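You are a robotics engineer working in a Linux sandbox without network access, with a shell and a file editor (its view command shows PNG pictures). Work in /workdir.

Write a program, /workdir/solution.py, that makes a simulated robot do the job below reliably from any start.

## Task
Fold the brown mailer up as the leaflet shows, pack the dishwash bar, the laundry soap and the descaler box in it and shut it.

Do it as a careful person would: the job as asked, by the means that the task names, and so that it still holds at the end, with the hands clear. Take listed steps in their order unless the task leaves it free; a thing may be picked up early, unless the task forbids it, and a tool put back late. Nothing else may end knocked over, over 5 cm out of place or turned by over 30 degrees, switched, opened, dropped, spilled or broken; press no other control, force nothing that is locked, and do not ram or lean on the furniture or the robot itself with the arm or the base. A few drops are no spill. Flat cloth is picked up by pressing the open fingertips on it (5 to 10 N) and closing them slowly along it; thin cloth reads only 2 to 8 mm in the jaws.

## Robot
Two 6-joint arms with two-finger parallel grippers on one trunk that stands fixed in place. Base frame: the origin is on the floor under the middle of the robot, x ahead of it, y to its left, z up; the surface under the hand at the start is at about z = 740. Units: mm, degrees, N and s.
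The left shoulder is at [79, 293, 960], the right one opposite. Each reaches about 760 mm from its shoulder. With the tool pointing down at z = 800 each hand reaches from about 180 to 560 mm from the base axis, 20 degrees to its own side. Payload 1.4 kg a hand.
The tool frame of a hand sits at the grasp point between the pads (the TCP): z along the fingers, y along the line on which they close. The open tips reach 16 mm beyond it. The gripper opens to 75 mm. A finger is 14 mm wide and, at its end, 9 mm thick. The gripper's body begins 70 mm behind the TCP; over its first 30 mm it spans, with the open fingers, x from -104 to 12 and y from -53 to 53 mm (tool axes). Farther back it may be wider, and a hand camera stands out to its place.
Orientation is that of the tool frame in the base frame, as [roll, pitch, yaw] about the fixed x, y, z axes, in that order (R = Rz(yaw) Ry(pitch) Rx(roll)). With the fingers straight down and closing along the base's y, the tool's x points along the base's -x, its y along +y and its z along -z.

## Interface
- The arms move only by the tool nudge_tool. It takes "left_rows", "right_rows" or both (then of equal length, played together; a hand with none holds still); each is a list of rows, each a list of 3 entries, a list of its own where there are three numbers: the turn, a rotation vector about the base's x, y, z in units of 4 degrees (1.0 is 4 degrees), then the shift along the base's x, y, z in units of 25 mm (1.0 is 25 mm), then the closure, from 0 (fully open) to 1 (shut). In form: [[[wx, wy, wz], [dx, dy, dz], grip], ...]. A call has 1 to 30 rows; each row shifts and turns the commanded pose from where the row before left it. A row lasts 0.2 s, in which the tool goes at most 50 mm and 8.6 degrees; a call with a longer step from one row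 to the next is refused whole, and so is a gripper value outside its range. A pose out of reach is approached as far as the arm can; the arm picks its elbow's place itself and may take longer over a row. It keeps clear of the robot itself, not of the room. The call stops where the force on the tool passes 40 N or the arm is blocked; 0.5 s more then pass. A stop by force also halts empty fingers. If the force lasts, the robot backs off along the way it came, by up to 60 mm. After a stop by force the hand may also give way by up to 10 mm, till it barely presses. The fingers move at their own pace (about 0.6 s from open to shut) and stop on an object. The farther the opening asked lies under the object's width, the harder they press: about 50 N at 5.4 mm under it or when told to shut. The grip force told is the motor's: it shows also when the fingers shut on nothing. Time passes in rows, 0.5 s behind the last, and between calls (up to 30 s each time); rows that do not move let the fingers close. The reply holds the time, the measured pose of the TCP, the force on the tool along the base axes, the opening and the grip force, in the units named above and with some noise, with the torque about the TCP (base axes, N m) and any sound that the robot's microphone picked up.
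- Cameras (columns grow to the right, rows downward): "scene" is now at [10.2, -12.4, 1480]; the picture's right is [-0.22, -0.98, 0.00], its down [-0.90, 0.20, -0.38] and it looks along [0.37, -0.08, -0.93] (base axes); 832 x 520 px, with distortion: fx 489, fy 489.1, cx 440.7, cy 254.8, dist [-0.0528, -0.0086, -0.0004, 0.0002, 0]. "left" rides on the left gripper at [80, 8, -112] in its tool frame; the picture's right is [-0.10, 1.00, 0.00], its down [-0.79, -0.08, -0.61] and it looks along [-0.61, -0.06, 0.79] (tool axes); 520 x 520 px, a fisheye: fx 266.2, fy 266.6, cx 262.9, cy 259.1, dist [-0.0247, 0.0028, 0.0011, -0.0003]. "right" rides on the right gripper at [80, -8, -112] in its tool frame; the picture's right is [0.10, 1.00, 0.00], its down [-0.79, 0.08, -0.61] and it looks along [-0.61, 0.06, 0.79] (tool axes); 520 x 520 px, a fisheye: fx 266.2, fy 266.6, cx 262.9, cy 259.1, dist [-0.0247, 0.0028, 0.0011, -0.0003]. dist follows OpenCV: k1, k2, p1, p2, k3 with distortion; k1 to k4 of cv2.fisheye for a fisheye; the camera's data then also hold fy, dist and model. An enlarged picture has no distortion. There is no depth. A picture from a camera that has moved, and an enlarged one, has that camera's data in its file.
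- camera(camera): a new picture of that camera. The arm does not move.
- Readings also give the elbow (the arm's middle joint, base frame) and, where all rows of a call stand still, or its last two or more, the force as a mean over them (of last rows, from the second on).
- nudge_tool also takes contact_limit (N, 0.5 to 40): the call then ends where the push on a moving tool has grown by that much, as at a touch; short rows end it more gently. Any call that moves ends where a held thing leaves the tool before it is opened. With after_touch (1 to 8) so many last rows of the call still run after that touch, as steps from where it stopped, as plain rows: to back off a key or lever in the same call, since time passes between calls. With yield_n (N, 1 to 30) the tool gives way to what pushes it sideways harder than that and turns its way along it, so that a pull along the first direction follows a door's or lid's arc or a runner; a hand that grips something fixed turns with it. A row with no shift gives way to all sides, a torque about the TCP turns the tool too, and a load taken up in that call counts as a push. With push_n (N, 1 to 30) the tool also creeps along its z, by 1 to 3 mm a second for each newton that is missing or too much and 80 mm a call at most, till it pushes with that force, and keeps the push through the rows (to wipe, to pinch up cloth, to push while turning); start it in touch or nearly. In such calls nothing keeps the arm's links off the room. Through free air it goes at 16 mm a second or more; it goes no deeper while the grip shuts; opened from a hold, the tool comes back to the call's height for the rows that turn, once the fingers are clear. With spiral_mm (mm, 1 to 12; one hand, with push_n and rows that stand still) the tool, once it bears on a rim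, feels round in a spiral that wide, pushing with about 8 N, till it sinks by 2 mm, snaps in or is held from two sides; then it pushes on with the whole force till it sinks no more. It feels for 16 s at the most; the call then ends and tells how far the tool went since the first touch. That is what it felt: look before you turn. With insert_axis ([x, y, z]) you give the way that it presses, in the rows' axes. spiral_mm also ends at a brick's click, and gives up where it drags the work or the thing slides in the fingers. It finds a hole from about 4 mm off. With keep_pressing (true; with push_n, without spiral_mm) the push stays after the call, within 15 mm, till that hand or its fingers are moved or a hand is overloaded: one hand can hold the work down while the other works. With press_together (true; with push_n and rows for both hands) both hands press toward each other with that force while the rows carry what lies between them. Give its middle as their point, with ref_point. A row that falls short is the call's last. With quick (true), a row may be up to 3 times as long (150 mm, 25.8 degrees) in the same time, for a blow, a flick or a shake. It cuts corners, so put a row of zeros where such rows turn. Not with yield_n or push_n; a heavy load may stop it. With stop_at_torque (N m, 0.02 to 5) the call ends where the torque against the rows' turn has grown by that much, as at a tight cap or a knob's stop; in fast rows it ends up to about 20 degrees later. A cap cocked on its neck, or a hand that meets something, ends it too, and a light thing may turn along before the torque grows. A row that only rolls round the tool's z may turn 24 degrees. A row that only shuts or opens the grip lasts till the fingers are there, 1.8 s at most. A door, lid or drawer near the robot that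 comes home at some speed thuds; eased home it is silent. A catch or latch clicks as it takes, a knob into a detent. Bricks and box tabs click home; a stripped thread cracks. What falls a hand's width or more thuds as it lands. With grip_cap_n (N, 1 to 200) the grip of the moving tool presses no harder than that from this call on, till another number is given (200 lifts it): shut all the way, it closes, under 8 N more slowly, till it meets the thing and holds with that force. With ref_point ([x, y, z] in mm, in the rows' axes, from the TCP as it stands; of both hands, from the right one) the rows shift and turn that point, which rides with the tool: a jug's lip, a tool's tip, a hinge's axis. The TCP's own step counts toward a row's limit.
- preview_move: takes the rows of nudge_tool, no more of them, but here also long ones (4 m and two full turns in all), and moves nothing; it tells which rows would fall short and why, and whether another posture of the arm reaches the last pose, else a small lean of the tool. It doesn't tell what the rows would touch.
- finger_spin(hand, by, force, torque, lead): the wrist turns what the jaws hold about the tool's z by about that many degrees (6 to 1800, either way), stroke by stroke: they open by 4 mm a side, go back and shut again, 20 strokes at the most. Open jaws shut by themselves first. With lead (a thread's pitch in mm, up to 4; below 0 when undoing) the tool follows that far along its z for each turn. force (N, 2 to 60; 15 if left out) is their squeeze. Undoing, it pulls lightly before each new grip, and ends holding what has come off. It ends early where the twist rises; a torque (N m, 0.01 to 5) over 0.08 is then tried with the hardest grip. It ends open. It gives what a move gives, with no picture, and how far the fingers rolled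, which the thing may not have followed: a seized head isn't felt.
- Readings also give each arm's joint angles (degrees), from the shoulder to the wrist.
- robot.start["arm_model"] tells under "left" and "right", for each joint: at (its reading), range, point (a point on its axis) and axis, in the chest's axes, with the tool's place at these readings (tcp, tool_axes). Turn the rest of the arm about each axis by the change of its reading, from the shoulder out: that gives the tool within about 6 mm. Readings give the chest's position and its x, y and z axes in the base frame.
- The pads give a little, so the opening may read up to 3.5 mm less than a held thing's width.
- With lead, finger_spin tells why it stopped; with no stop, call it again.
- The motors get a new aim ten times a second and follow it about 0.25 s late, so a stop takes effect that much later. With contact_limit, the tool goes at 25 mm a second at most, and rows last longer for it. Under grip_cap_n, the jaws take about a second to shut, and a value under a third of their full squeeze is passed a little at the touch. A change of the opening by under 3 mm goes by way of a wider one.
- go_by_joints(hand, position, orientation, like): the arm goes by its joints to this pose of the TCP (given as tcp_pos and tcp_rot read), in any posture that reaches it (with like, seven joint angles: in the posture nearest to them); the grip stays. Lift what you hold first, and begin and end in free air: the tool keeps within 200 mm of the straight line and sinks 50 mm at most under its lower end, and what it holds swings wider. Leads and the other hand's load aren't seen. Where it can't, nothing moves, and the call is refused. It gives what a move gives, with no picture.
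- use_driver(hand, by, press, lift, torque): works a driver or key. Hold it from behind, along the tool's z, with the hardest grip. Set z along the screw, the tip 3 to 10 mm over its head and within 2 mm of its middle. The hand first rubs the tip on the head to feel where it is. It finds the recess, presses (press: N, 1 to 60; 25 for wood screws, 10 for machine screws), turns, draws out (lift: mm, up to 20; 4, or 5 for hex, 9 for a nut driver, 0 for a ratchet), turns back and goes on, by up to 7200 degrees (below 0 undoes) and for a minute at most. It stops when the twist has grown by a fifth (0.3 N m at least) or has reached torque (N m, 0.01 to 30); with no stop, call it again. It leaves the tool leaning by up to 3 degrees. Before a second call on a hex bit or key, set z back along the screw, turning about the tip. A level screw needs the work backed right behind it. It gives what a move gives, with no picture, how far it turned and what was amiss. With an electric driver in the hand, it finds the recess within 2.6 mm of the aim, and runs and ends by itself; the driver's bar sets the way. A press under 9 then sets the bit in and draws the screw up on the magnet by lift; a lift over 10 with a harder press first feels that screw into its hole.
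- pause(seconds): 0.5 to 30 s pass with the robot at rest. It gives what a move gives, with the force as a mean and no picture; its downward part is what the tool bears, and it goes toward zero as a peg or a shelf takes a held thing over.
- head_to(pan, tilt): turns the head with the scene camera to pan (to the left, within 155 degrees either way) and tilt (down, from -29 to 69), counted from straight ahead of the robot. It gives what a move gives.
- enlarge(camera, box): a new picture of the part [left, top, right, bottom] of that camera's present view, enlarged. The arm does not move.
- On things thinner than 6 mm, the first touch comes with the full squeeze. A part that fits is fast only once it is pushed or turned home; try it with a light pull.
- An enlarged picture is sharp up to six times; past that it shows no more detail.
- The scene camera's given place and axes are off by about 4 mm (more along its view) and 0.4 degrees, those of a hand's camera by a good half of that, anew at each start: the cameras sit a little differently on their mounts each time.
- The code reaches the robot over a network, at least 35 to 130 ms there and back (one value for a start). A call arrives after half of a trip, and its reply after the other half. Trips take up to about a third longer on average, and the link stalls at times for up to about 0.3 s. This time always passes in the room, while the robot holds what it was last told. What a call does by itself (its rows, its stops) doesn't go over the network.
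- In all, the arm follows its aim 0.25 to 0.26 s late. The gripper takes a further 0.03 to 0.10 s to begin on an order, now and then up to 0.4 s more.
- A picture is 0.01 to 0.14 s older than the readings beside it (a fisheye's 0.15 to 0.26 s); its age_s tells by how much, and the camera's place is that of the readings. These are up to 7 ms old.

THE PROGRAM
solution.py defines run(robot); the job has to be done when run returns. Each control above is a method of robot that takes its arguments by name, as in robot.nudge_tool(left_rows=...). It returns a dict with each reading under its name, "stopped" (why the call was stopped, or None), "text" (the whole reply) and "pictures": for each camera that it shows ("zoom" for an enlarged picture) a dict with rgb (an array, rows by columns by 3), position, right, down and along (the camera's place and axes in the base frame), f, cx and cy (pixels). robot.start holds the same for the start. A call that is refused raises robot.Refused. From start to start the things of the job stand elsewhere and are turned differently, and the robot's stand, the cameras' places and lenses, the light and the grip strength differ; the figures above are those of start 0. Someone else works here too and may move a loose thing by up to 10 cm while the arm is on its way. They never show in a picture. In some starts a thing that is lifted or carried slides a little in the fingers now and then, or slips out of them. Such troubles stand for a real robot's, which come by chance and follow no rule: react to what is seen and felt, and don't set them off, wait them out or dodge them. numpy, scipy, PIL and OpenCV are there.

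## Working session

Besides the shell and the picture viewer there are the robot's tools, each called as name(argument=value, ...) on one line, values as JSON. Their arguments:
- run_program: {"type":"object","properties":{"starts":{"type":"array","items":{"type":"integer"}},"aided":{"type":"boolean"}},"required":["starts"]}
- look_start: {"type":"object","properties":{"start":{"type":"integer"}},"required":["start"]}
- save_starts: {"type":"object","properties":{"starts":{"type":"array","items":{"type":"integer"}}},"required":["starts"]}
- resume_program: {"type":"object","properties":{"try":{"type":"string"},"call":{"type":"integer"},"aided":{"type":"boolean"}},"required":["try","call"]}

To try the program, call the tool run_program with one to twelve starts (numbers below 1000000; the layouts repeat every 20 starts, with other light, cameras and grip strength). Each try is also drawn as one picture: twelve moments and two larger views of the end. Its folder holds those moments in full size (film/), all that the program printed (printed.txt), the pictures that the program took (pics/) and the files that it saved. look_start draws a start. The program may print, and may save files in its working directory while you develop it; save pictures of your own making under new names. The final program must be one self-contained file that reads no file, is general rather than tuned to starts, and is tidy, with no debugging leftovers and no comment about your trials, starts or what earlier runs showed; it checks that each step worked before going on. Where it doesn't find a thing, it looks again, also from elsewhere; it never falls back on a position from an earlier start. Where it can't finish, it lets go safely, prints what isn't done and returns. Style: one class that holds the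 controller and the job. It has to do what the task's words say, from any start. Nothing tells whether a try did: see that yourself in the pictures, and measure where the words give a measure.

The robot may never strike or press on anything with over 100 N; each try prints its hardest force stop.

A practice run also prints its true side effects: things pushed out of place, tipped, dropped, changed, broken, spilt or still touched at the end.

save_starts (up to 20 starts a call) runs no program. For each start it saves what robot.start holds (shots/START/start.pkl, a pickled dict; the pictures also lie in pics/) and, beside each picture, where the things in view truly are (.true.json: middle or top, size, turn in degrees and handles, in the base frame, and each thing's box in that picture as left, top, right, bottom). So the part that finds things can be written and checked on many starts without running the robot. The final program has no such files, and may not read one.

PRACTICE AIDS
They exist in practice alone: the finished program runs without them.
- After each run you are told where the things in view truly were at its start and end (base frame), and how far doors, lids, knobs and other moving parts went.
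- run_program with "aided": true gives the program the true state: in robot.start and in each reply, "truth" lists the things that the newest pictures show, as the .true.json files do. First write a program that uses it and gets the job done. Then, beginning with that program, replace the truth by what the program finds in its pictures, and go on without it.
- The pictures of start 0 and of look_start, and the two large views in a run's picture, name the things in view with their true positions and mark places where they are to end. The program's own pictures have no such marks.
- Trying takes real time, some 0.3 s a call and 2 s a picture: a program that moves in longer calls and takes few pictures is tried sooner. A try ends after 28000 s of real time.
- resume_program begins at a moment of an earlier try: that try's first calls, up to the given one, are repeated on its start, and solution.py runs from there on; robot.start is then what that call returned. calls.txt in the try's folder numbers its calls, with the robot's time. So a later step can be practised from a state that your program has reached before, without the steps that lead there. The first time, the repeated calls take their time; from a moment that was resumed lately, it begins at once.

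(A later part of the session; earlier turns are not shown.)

```bash
cd /workdir; cat src/c_job.py
```

```text
    # Getting ready

    def park(self, *hands):
        """Takes hands up and out to their own sides, clear of the scene camera's view."""
        poses = {}
        for hand in hands:
            if self.aim[hand][1][2] < 900:
                self.rise(hand, 150)
            rest = (np.diag([-1.0, 1, -1]), np.array([270.0, -SIDE[hand] * 480, 1000]))
            first, last = (self.inverse(hand, pose)[0] for pose in (self.aim[hand], rest))
            poses[hand] = []
            for share in (0.2, 0.45, 0.7, 1):
                axes, place = self.forward(hand, first + share * (last - first))[0]
                place[2] = max(place[2], min(self.aim[hand][1][2] + 150 * share, 960))
                poses[hand].append((Rotation.from_matrix(axes).as_matrix(), place, self.grip[hand]))
        self.send(poses)

    def get_clear(self):
        """Lets go of any card and backs both hands out of the work."""
        for hand in HANDS:
            tips, axes = self.where(hand)
            width = self.reading[f"{hand}_gripper_width"]
            grip = max(0.0, 0.7 - width / 75) if 0.8 < width < 20 else self.grip[hand]
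            if np.linalg.norm(tips) < 400:
                self.move({hand: [(tips, axes), (tips, axes, grip)]})
                self.move({hand: [(tips - 60 * axes[:, 2], axes)]}, step=25)

    def find_mailer(self):
        for pan, tilt in ((-8, 60), (-25, 56), (12, 56)):
            self.reading = self.robot.head_to(pan=pan, tilt=tilt)
            self.state[self.SLOT["mailer"]] = [330, -140, -90]
            if self.survey(span=240, twist=60):
                return
        raise RuntimeError("the flat mailer is not found")

    def calibrate(self, hand):
        """Looks at the flat blank from several postures, which gives the arm's joint offsets."""
        s = SIDE[hand]
        measured = False
        for tips, spin, lean in (((50 * s, 110, 120), 0, 10), ((120 * s, 150, 80), 45 * s, 15), ((90 * s, 90, 90), -35 * s, 0)):
            square = turn(UP, -90 - self.state[20])
            tips = square @ tips
            while np.linalg.norm(self.from_shoulder(hand, tips)[:2]) > 590:
                tips -= 0.02 * self.from_shoulder(hand, tips) * [1, 1, 0]
            self.go(hand, (tips, self.leaning(hand, [tips], square @ attitude(spin, lean)), 0.0))
            view = self.view_of(hand)
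            if not measured and self.find_fingertips(hand, view):
                measured = True
                view = self.view_of(hand)
            if self.absorb(hand, view, 0.3) is None:
                self.look(hand, slack=40)
        self.park(hand)

    def get_ready(self):
        self.park(*HANDS)
        self.find_mailer()
        self.seek_products()
        self.calibrate("right")
        self.calibrate("left")

    def stand_aside(self, hand, y=100, far=190, height=150):
        place = np.array([far * SIDE[hand], y, 150])
        self.travel(hand, place, self.leaning(hand, [place], attitude()), height=height)

    # Holding and sliding

    def hold_down(self, hand, place, axes, force=16.0, height=110, against=(0, 0)):
        """Pins the card to the table with the shut fingertips, leaning against a push that is to come."""
        spot = np.array([*place, 3.0])
        axes = self.leaning(hand, [spot, spot + height * UP], axes)
        self.travel(hand, spot + height * UP, axes, 1.0, height)
        self.look(hand)
        self.go(hand, (spot + 14 * UP, axes))
        spot[2] = self.touch_down(hand, spot, axes)
        if spot[2] > 14:
            raise RuntimeError("something is in the way of the hand that is to hold the mailer")
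        self.go(hand, Way(spot, axes, force=0.9 * force * (0.27 * np.array([*against, 0]) - UP)), step=12)
        self.press(hand, force)

    def slide_blank(self):
        """Slides the flat blank under both hands' fingertips to where both reach its lid."""
        target = self.clear_of_tray(*CREASING_PLACE)
        for _ in range(5):
            x, y, yaw = target - self.state[self.SLOT["mailer"]]
            if np.hypot(x, y) < 18 and abs(yaw) < 7:
                return
            x, y, yaw = np.array([x, y, yaw]) / max(1, np.hypot(x, y) / 90, abs(yaw) / 40)
            self.frame = {}
            shift = self.mailer_pose()[0].T @ [x, y, 0]
            square = turn(UP, -90 - self.state[20])
            spots = {hand: np.array([SIDE[hand] * 135, 98, 3.0]) for hand in HANDS}
            ways = {hand: [turn(UP, yaw * f) @ spots[hand] + shift * f**0.6 for f in np.linspace(0, 1, 5)] for hand in HANDS}
            axes = {hand: self.leaning(hand, ways[hand] + [ways[hand][k] + 70 * UP for k in (0, -1)], square @ attitude()) for hand in HANDS}
            for hand in HANDS:
                self.travel(hand, spots[hand] + 70 * UP, axes[hand], 1.0, 70)
            self.look("right")
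            self.go_both({hand: [(spots[hand] + 12 * UP, axes[hand])] for hand in HANDS})
            extra = {hand: (self.touch_down(hand, spots[hand], axes[hand]) - 3) * UP for hand in HANDS}
            drag = {hand: ways[hand][-1] - spots[hand] for hand in HANDS}
            force = {hand: 5 * drag[hand] / max(15, np.linalg.norm(drag[hand])) - 11 * UP for hand in HANDS}
            for part in (slice(0, 4), slice(4, 5), slice(4, 5)):
                self.move({hand: [Way(p + extra[hand], axes[hand], force=force[hand]) for p in ways[hand][part]]
                           for hand in HANDS}, step=12); self.note('slide', *HANDS)
                for hand in HANDS:
                    extra[hand] += np.clip(ways[hand][part][-1] - self.where(hand)[0], -12, 12) * [0.7, 0.7, 0]
            ends = {hand: self.where(hand)[0] for hand in HANDS}
            self.move({hand: [(ends[hand] + z * UP, axes[hand]) for z in (0, 10, 70)] for hand in HANDS}, step=25)
            across = ends["right"] - ends["left"]
            yaw = np.degrees(np.arctan2(across[1], across[0]))
            middle = (ends["right"] + ends["left"]) / 2 - turn(UP, yaw) @ [0, 98, 0]
            self.state[self.SLOT["mailer"]] += [*(self.mailer_pose()[0] @ middle)[:2], yaw]
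            self.look("right", slack=15)

    def clear_of_tray(self, x, yaw, room=0.0):
        """A place at this x, as near the middle and this yaw as may be, that leaves the blank room on its left."""
        rim = np.vstack([polygon for polygon, _, _ in RIMS.values()]) - [room, 0, 0]
        for y, turned in [(y, yaw) for y in range(-80, -215, -5)] + [(-215, yaw - less) for less in range(0, 24, 2)]:
            placed = rim @ turn(UP, turned).T + [x, y, 0]
            if all(np.hypot(*(placed - place)[:, :2].T).min() > 82 for place, _ in self.products.values()):
                break
        return x, y, turned

    # Folding

    def lift_edge(self, hand, name, at, length, axes, force):
        """Lifts a flap's free edge to some 30 degrees with the outer pad of the open gripper.

        A lying flap is bent up by friction alone, a little at a time: what stays of each bend
        lets the pad get a deeper hold. The force is what the crease takes at the edge.
        """
        root, out, up = hinge(name, at, self.angles)
        edge = root + length * out
        level = self.leaning(hand, [edge - 30 * out + 70 * UP, edge - 65 * out + 30 * UP], axes, np.cross(UP, out))
        bends, misses, caught = 0, 0, False
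        while misses < 7:
            if not caught:
                tool = turn(np.cross(UP, out), (1.5, 0, 3)[misses % 3]) @ level
                squeeze = -out * (1.6 * force + 7 + 0.5 * misses)
                self.travel(hand, pad_way(edge + 7 * out + 50 * UP, tool, -out, 75).tips, tool, 0.0, 80)
                self.look(hand, loose={name: 5})
                edge = root + length * out - 1.5 * UP
                beside = pad_way(edge + 7 * out, tool, -out, 75).tips
                self.go(hand, (beside + 8 * UP, tool))
                edge[2] += self.touch_down(hand, beside, tool) - beside[2]
            path = [pad_way(edge + 7 * out + UP, tool, -out, 75)] if caught else []
            self.go(hand, *path, *(pad_way(edge, tool, -out, 75, squeeze - press * UP) for press in (4, 4, 3)), step=10); self.note('lift sq',hand)
            angles = np.array([0.2, 0.6, 1]) * (21 if bends == 0 else 27)
            points = [edge + length * (swing(out, up, angle)[0] - out) for angle in angles]
            path = [pad_way(point, tool, -out, 75, squeeze) for point in points]
            self.go(hand, *path, step=25); self.note('lift',hand)
            caught = self.lag(hand) @ out > 0.4 * (self.aimed(hand) - path[-1].tips) @ -out
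            bends, misses = bends + caught, misses + (not caught)
            if bends > 2:
                return tool
            away = [*(edge + 7 * out)[:2], points[-1][2]] if caught else points[-1] + 30 * UP
            self.go(hand, pad_way(away, tool, -out, 75), step=20)
        raise RuntimeError(f"the {name} could not be lifted")

    def get_behind(self, hand, name, at, length, axes):
        """Lowers the outer pad behind a flap that stands at a slant; gives the tool's axes."""
        root, out, up = hinge(name, at, self.angles)

        def beside(tool):
            edge = root + length * swing(out, up, self.angles[name])[0]
            return pad_way(edge + 10 * out - min(18, edge[2] - 6) * UP, tool, -out, 75).tips

        tool = self.leaning(hand, [beside(axes), beside(axes) + 60 * UP], axes, np.cross(UP, out))
        self.travel(hand, beside(tool) + 60 * UP, tool, 0.0, 75)
        self.look(hand, loose={name: 8})
        self.go(hand, (beside(tool), tool))
        return tool

    def press_over(self, hand, name, at, length, tool, force, first, last, hold):
        """Pushes a raised flap on with the outer pad, which at first reaches hold mm below its edge."""
        root, out, up = hinge(name, at, self.angles)
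        end, hold = root - length * out, min(hold, length * heading(first)[1] - 4)
        leant = self.leaning(hand, [end, end + 70 * UP], turn(np.cross(UP, out), 20) @ tool)

        def way(angle):
            direction, onward = swing(out, up, angle)
            point = root + direction * length - np.interp(angle, [first, 75], [hold, 11]) * (UP if angle < 90 else direction)
            point[2] += np.interp(angle, [100, 178], [0, 3])
            share = np.interp(angle, [45, 80], [0, 1])
            axes = turn_by(turn_vector(leant @ tool.T) * np.interp(angle, [45, 120], [0, 1])) @ tool
            opening = np.interp(angle, [35, 75, 135, 165], [75, 42, 34, 22])
            return pad_way(point, axes, -out, opening, force * (share * onward - (1 - share) * 2 * out))

        self.go(hand, *map(way, np.linspace(first, last, 2 + (last - first) // 13)), step=12); self.note(name, *HANDS)

    def let_flap_go(self, hand, name, at):
        root, out, _ = hinge(name, at, self.angles)
        tips, axes = self.where(hand)
        clear = root + 30 * out + 85 * UP
        self.go(hand, (tips + 5 * out + 20 * UP, axes), (clear, self.leaning(hand, [clear], axes)), step=25)
        self.rise(hand, 85)

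    def crease_wing(self, hand):
        """Presses a wing over flat, from where it springs back to about square."""
        s, name = SIDE[hand], f"{hand} wing"
        self.slide_blank()
        self.stand_aside(hand)
        self.hold_down(OTHER[hand], (-52 * s, 180), attitude(0, 10, 90 - 90 * s), against=(s, 0))
        if self.angles.get(name, 0.0) < 25:
            tool, first = self.lift_edge(hand, name, 205, 53, attitude(), 3), 58
        else:
            tool, first = self.get_behind(hand, name, 205, 53, attitude()), int(self.angles[name])
        self.press_over(hand, name, 205, 53, tool, 3, first, 170, 8)
        self.press(hand, 6)
        self.let_flap_go(hand, name, 205)
        self.angles[name] = 90.0

    def take_wing(self):
        """Grasps the right wing next to the lid; gives the tips' place and the tool's axes."""
        lid_axes, lid_origin = panel_frames(self.angles)["lid"]
        grasp = lid_origin + lid_axes @ [98, 158, 9]
        axes = self.leaning("right", [grasp, grasp + 70 * UP], attitude(0, 15 - grasp[2] / 6, 270), np.array([0, 1, 0]))
        self.travel("right", grasp + 70 * UP, axes, 0.2, grasp[2] + 70)
        self.look("right")
        lid_axes, lid_origin = panel_frames(self.angles)["lid"]
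        grasp = lid_origin + lid_axes @ [98, 158, 9]
        self.go("right", (grasp, axes))
        self.go("right", (grasp, axes, 1.0))
        if self.reading["right_gripper_width"] < 0.8:
            raise RuntimeError("the wing is not in the jaws")
        return self.where("right")[0], axes

    def leave_wing(self, slack):
        self.go("right", (*self.where("right"), 0.6))
        self.rise("right", 170)
        self.look("right", slack=slack, loose={"back": 8, "lid": 10, "left back ear": 8, "right back ear": 8})

    def raise_back_wall(self):
        """Draws the lid forward by its right wing, so that the back wall folds up under it."""
        self.stand_aside("right")
        self.hold_down("left", (25, 15), attitude(-180, 30, 0), force=20, height=90, against=(0, 1))
        tips, axes = self.take_wing()
        root, out, up = hinge("back", 98, {})
        lever = tips - root - 63 * out

        def way(angle, y=0.0, z=0.0):
            rotation = turn([1, 0, 0], np.interp(angle, [0, 30, 110, 150], [0, 12, 15, 34]))
            return Way(root + 63 * swing(out, up, angle)[0] + rotation @ lever, rotation @ axes, None, np.array([0, y, z]))

        def crease():
            tips, held = self.where("right")
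            return tips - held @ axes.T @ lever - root

        angle, share, tries = 0, 1.0, 0
        while angle < 108:
            aim = min(angle + 17, 122)
            pull = [np.interp(aim, [0, 30, 60, 100, 125], part) for part in ([0, -4, -8, -10, -6], [6, 6, 4, 0, -8])]
            self.go("right", way(aim, *share * np.array(pull)), step=15)
            before, angle = angle, np.degrees(np.arctan2(crease()[2], crease()[1]))
            share = min(share + 0.15, 1.6) if angle < before + 8 else max(share - 0.1, 1.0)
            tries += 1
            if tries > 14:
                raise RuntimeError("the back wall does not fold")
        self.go("right", way(angle, -3, -13), step=15); self.note('z','right')
        self.go("left", ([-10, -10, 60], attitude(-180, 30, 0)), ([-100, -20, 150], attitude(-150, 30, 0))); self.note('z','right')
        self.go("right", way(124, -4, -12), way(133, -3, -11), step=15); self.note('z','right')
        self.press("right", 21, 6, np.array([0, -0.3, -1]))
        _, y, z = crease()
        angle = 180 - np.degrees(np.arcsin(np.clip(z / 63, 0.3, 1)))
        root[1] += y - 63 * heading(angle)[0]
        self.go("right", *map(way, np.linspace(angle, 86, 6), (-2, -2, -2, -1, 0, 0), (-6, -3, -1, 0, 0, 0)), step=15); self.note('rest %d'%angle,'right')
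        self.angles.update({"back": 78.0, "lid": -78.0, "left back ear": -12.0, "right back ear": -12.0})
        self.leave_wing(8)

    def drag_to_work_place(self):
        """Drags the blank by its wing to where the hands have room at its front and sides."""
< truncated lines 271-278 >
...yaw * f) @ axes) for f in (0.33, 0.67, 1)]
            self.go("right", *ends, step=25)
            self.go("right", (2 * ends[-1][0] - self.where("right")[0] + 3 * UP, ends[-1][1]))
            self.state[self.SLOT["mailer"]], self.frame = target, {}; self.note('carry','right')
            self.leave_wing(12)

    def start_front_wall(self):
        """Pins the front wall and lifts the floor off the table, which leaves the wall at a slant."""
        self.drag_to_work_place()
        self.stand_aside("left", -70, 250)
        tips, axes = self.take_wing()
        self.hold_down("left", (-60, -86), attitude(-90, 10, 0), force=21, height=80)
        front, back = hinge("front", 98, {})[0], hinge("back", 98, {})[0]
        wall = hinge("lid", 98, self.angles)[0] - back

        def way(angle, pull=3):
            floor, link, tool = (turn([1, 0, 0], share * angle) for share in (1, 0.85, 0.45))
            return Way(front + floor @ (back - front) + link @ wall + tool @ (tips - back - wall), tool @ axes,
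                       None, pull * link @ wall / 63)

        self.go("right", *map(way, np.linspace(10, 70, 7)), step=20); self.note('floor', *HANDS)
        self.reading = self.robot.pause(seconds=5)
        self.go("right", way(52, 1), way(40, 1), step=20); self.note('floor', *HANDS)
        place, held = self.where("left")
        self.go("left", (place + [0, -5, 60], held), (place + [-90, -5, 80], held), step=25)
        self.go("right", way(20, 0), way(0, 0), step=20)
        self.angles["front"] = 35.0
        self.leave_wing(8); self.note('floor', 'right')

    def raise_front_wall(self):
        """Presses the slanting front wall over, nearly in line with the pin."""
        self.hold_down("right", (32, 18), attitude(42, 20, 178), force=17, height=140, against=(0, -1))
        tool = self.get_behind("left", "front", -65, 62.3, attitude(-90, 30, 0))
        self.press_over("left", "front", -65, 62.3, tool, 4.5, int(self.angles["front"]), 138, 18)
        self.press("left", 12, 1.6, np.array([0, 0.3, -1]))
        low = self.where("left")[0][2] - 2.5
        for _ in range(8):
            self.go("left", (self.aimed("left") + [0, 0.6, -2], self.where("left", self.aim["left"])[1])); self.note('fp', 'left')
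            if self.where("left")[0][2] < low or self.reading["left_contact_force"][2] > 22:
                break
        self.reading = self.robot.pause(seconds=5)
        self.let_flap_go("left", "front", -65)
        self.angles.update({"front": 87.0, "left front ear": -18.0, "right front ear": -18.0})

    def fold_ear(self, hand, end):
        """Pushes an ear of a standing wall far round, from where it springs back to about square."""
        name, s = f"{hand} {end} ear", SIDE[hand]
        sense = 1 if end == "back" else -1
        spins = -s * np.array([28, 58, 58, 62] if end == "back" else [55, 28, 0, -20])
        self.drag_to_work_place()
        self.stand_aside(hand, 0, 230)
        self.hold_down(OTHER[hand], (-55 * s, -32), attitude(0, 20, 90 - 80 * s), force=18, height=140)
        lean = np.eye(3)

        def way(angle, gap, force=0, height=None):
            wall = self.angles[end] + (force > 0) * np.interp(angle, [-10, 20, 100, 150], [0, 1, 1, 0]) * max(0, 86 - self.angles[end])
            root, out, up = hinge(name, 95 * sense, {end: wall})
            direction, onward = swing(out, up, angle)
            axes = lean @ attitude(np.interp(angle, [0, 45, 90, 152], spins), 7 + 7 * sense, 90 + 35 * s)
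            tips = root + np.interp(angle, [50, 90], [46, 42]) * direction - (gap + max(0, -20 * axes[:, 2] @ onward)) * onward
            return Way(np.array([*tips[:2], height or tips[2]]), axes, 1.0, force * onward)

        first, gap = min(self.angles.get(name, 0), 40) - 5, 24 if end == "back" else 30
        lean = self.lean_for(hand, [way(first, gap + 5, 0, 100), way(first, gap + 5), way(90, 9), way(165, 9)])
        self.travel(hand, *way(first, gap, 0, 100)[:3], 100)
        self.look(hand, loose={end: 8, name: 8})
        self.go(hand, way(first, gap), way(first, 15, 1.5), step=25)
        self.follow(hand, [way(angle, 9, 1.5) for angle in np.linspace(first, 155, 13)[1:]], 2); self.note(name, hand)
        self.reading = self.robot.pause(seconds=8)
        self.go(hand, way(135, 9), way(105, 9), step=25)
        self.rise(hand, 100)
        self.angles[name] = 90.0; self.note(name,hand)

    def grasp(self, hand, tips, axes, what):
        """Lowers the open fingers over card and shuts them; gives the place of their tips."""
        self.go(hand, (tips, axes))
        self.go(hand, (tips, axes, 1.0)); self.note('grasp', hand)
        if self.reading[f"{hand}_gripper_width"] < 0.8:
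            raise RuntimeError(f"the {what} is not in the jaws")
        return self.where(hand)[0]

    def wedge_way(self, hand, angle, force=1.0, radius=None):
        """The shut fingers under a side flap that stands at this angle."""
        root, out, up = hinge(f"{hand} outer", -15, {})
        direction, onward = swing(out, up, angle)
        tips = root + (radius or np.interp(angle, [5, 45], [122, 112])) * direction - 4 * onward
        return Way(tips, attitude(-33 * SIDE[hand], np.interp(angle, [20, 60], [35, 25]), 90 + 90 * SIDE[hand]), 1.0, force * onward)

    def leave_flap(self, hand):
        self.go(hand, *(self.wedge_way(hand, angle, 0) for angle in (60, 40, 25)), self.wedge_way(hand, 20, 0, 160), step=25)
        self.rise(hand, 130)
        self.angles.update({f"{hand} outer": 40.0, f"{hand} top": 5.0, f"{hand} inner": 2.0})

    def stand_first_side(self):
        """Tips the mailer by its front wall, to get a finger under the right flap, and bends that up."""
        self.drag_to_work_place()
        self.travel("right", *self.wedge_way("right", 25, 0, 170)[:3])
        front, back = hinge("front", -60, {})[0], hinge("back", -60, {})[0]
        tips, axes = self.hold_front_wall(-60)
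        slant = self.angles["front"]
        tilt, upright = turn([1, 0, 0], -15), turn([1, 0, 0], slant - 93)
        self.go("left", (back + tilt @ (tips - back), tilt @ axes), step=20); self.note('tilt', 'left')
        self.go("right", self.wedge_way("right", 4, 0, 152), self.wedge_way("right", 5), step=25); self.note('under', 'right')
        self.go_both({"left": [(tips, axes), Way(tips, axes, None, -5 * UP)],
                      "right": [self.wedge_way("right", angle) for angle in (11, 22)]}, step=20); self.note('set', *HANDS)
        self.go("right", *(self.wedge_way("right", angle) for angle in (35, 50, 65, 80, 88)), step=25); self.note('up', *HANDS)
        self.go("left", Way(front + upright @ (tips - front), upright @ axes, None, -8 * UP), step=15); self.note('upright', *HANDS)
        self.reading = self.robot.pause(seconds=4)
        self.go("left", (tips + 0.6 * (front + upright @ (tips - front) - tips), turn([1, 0, 0], slant - 87) @ axes))
        self.leave_flap("right")
        self.let_go("left"); self.note('rel', 'right')
        self.angles["front"] = 85.0

    def take_box(self):
        """Grasps the finished right wall; gives the tips' place and the tool's axes."""
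        place, axes = np.array([105, -20, 32.0]), attitude(0, 10)
        self.travel("right", place + 60 * UP, axes, 0.5, 90)
        self.look("right")
        return self.grasp("right", place, axes, "right wall"), axes

    def carry_box(self, tips, axes, target, tilt=0.0):
        """Drags the box by its right wall to a place, its left side raised by tilt; gives the hold's new place."""
        x, y, yaw = np.array(target) - self.state[self.SLOT["mailer"]]
        shift, foot, raised = self.mailer_pose()[0].T @ [x, y, 0], np.array([110, 0, 0]), turn([0, 1, 0], tilt)
        ways = [(turn(UP, yaw * f) @ (foot + raised @ (tips - foot)) + shift * f, turn(UP, yaw * f) @ raised @ axes)
                for f in (0, 0.33, 0.67, 1)]
        self.go("right", *ways, step=25)
        missed = (self.where("right")[0] - ways[-1][0]) * [1, 1, 0]
        self.state[self.SLOT["mailer"]] = np.array(target) + self.mailer_pose()[0] @ missed
        self.frame = {}
        return foot + raised.T @ (self.where("right")[0] - foot)

    def stand_second_side(self):
        """Takes the box to the packing place with the left flap in the air, and bends that up."""
        self.stand_aside("left", 0, 300)
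        tips, axes = self.take_box()
        tips = self.carry_box(tips, axes, PACKING_PLACE, 9); self.note('carried', 'right')
        self.travel("left", *self.wedge_way("left", 14, 0, 160)[:3])
        self.go("left", self.wedge_way("left", 18), step=25); self.note('under', 'left')
        self.go_both({"right": [(tips, axes), Way(tips, axes, None, -8 * UP)],
                      "left": [self.wedge_way("left", angle) for angle in (24, 30)]}, step=20); self.note('set', *HANDS)
        self.go("left", *(self.wedge_way("left", angle) for angle in (45, 60, 75, 88)), step=25); self.note('up', *HANDS)
        self.reading = self.robot.pause(seconds=3)
        self.leave_flap("left")
        self.let_go("right")

    def hold_wall(self, hand, end):
        """Grasps an ear of a wall and holds it just over the floor, which keeps that wall upright."""
        name, sense = f"{hand} {end} ear", 1 if end == "back" else -1

        def place(angle):
            root, out, up = hinge(name, 102 * sense, {**self.angles, end: angle})
            return root + 40 * swing(out, up, self.angles[name])[0]

        axes = attitude(0, 10)
        ways = [(place(75), axes), (place(75) + 60 * UP, axes), (place(92) - 6 * UP, turn([sense, 0, 0], 20) @ axes)]
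        axes = self.lean_for(hand, ways, np.array([0, 1, 0])) @ axes
        self.travel(hand, place(75) + 60 * UP, axes, 0.4, 100)
        self.look(hand, loose={end: 8, name: 8})
        slant = self.angles[end]
        tips = self.grasp(hand, place(slant), axes, name) - place(slant)

        def way(angle, force):
            return Way(tips + place(min(angle, 92)), turn([sense, 0, 0], angle - slant) @ axes, None, -force * UP)

        self.go(hand, way((slant + 92) / 2, 4), way(96, 10), way(96, 15), step=15); self.note('held', hand)
        lowest = self.where(hand)[0][2]
        for force in (9, 6, 4, 2, 0):
            self.go(hand, way(90, force)); self.note('eased', hand)
            if self.where(hand)[0][2] > lowest + 2.5:
                break
        self.angles[end] = 89.0

    def let_go(self, hand, grip=0.5, height=100):
        self.go(hand, self.where(hand))
        self.go(hand, (*self.where(hand), grip))
        self.rise(hand, height)

    def over_side(self, hand, point, lean, opening, force=None):
        """The Way for the inner finger's pad at a point, given outward and up from the foot of a side wall."""
        root, out, up = hinge(f"{hand} outer", -22, {})
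        axes = turn(np.cross(UP, out), lean) @ attitude(0, np.interp(point[0], [20, 100], [12, 0]))
        return pad_way(root + point @ np.array([out, up]), axes, out, opening, force and force @ np.array([out, up]))

    def roll_side(self, hand):
        """Pushes the side flap up and on over the ears with the back of the inner finger."""
        way = partial(self.over_side, hand)
        self.travel(hand, *way((130, 130), 15, 75)[:3], 130)
        self.look(hand, slack=8, loose={f"{hand} outer": 8})
        self.go(hand, way((126, 50), 15, 75))
        path = [way(116 * heading(angle)[:2] + (7, 0), 15, 75, (-2, 0)) for angle in range(30, 91, 15)]
        for angle in range(105, 166, 15):
            direction, onward = heading(angle)[:2], heading(angle + 90)[:2]
            point = (-4, 63) + 48 * direction - 5 * onward
            path.append(way(point, 15, float(np.clip(16 - point[0], 12, 75)), tuple(3 * onward)))
        self.go(hand, *path, step=20); self.note('b165', hand)

    def pinch_side(self, hand):
        """Draws the inner wall down between the jaws, and pinches its foot over the slots."""
        way = partial(self.over_side, hand)
        self.go(hand, way((-42, 68), 20, 58, (0, -3)), step=12); self.note('w', hand)
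        for inward, height, lean, force in ((38, 66, 20, 3), (28, 62, 20, 5), (24, 55, 15, 6), (21, 46, 8, 6), (22, 30, 0, 3), (26, 14, 0, 0)):
            self.go(hand, way((-inward, height), lean, inward + 2, (-5, -force)), step=10); self.note('w%d' % height, hand)
        self.go(hand, way((-8, 14), 0, 10, (-2, 0))._replace(grip=1.0)); self.note('pinch', hand)
        if not 6 < self.reading[f"{hand}_gripper_width"] < 18:
            raise RuntimeError(f"the {hand} wall does not close")

    def lock_side(self, hand):
        """Wrings the top of the pinched wall inward: that drags the inner wall down until its tabs click."""
        inward, clicks = np.array([0, -SIDE[hand], 0]), self.clicks
        tips, axes = self.where(hand)[0] * [1, 1, 0] + 53 * UP, attitude()
        corner = tips + [4.5 * SIDE[hand], 0, 13]

        def way(lean, grip, force=None):
            return Way(corner + turn(inward, lean) @ (tips - corner), turn(inward, lean) @ axes, grip, force)

        loose = 0.95 - self.reading[f"{hand}_gripper_width"] / 75
        self.go(hand, (*self.where(hand), loose), way(0, loose - 0.02), step=25); self.note('up', hand)
        for first in (0, -10, -10, 0):
            self.go(hand, way(first, None))
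            self.go(hand, way(first, 1.0)); self.note('shut', hand)
            self.go(hand, *(way(lean, 1.0, -8 * UP) for lean in range(first + 6, 27, 6)), step=9); self.note('wrung', hand)
            self.go(hand, self.where(hand), (*self.where(hand), 0.72), way(8, 0.75))
            if self.clicks > clicks:
                return True
        return False

    def finish_side(self, hand):
        """Locks a pinched wall, and pinches it anew if its tabs do not click."""
        for _ in range(3):
            if self.lock_side(hand):
                self.rise(hand, 100)
                self.settle({f"{hand} {name}": angle for name, angle in (
                    ("outer", 90.0), ("top", 83.0), ("inner", 97.0), ("front ear", 90.0), ("back ear", 90.0))})
                return
            self.go(hand, self.over_side(hand, (-42, 68), 20, 58), step=15)
            self.pinch_side(hand)
        raise RuntimeError(f"the tabs of the {hand} wall do not click")

    def settle(self, angles):
        """Notes creases that can no longer move."""
        self.angles.update(angles)
        self.settled.update(angles)

    def finish_first_side(self):
        self.hold_wall("left", "back")
        self.roll_side("right")
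        self.pinch_side("right")
        self.finish_side("right")
        self.let_go("left")
        self.settle({"back": 87.0})

    def finish_second_side(self):
        self.go("right", Way(*self.take_box(), None, -8 * UP))
        self.roll_side("left")
        self.pinch_side("left")
        self.let_go("right")
        self.stand_aside("right", 0, 230)
        self.finish_side("left")
```

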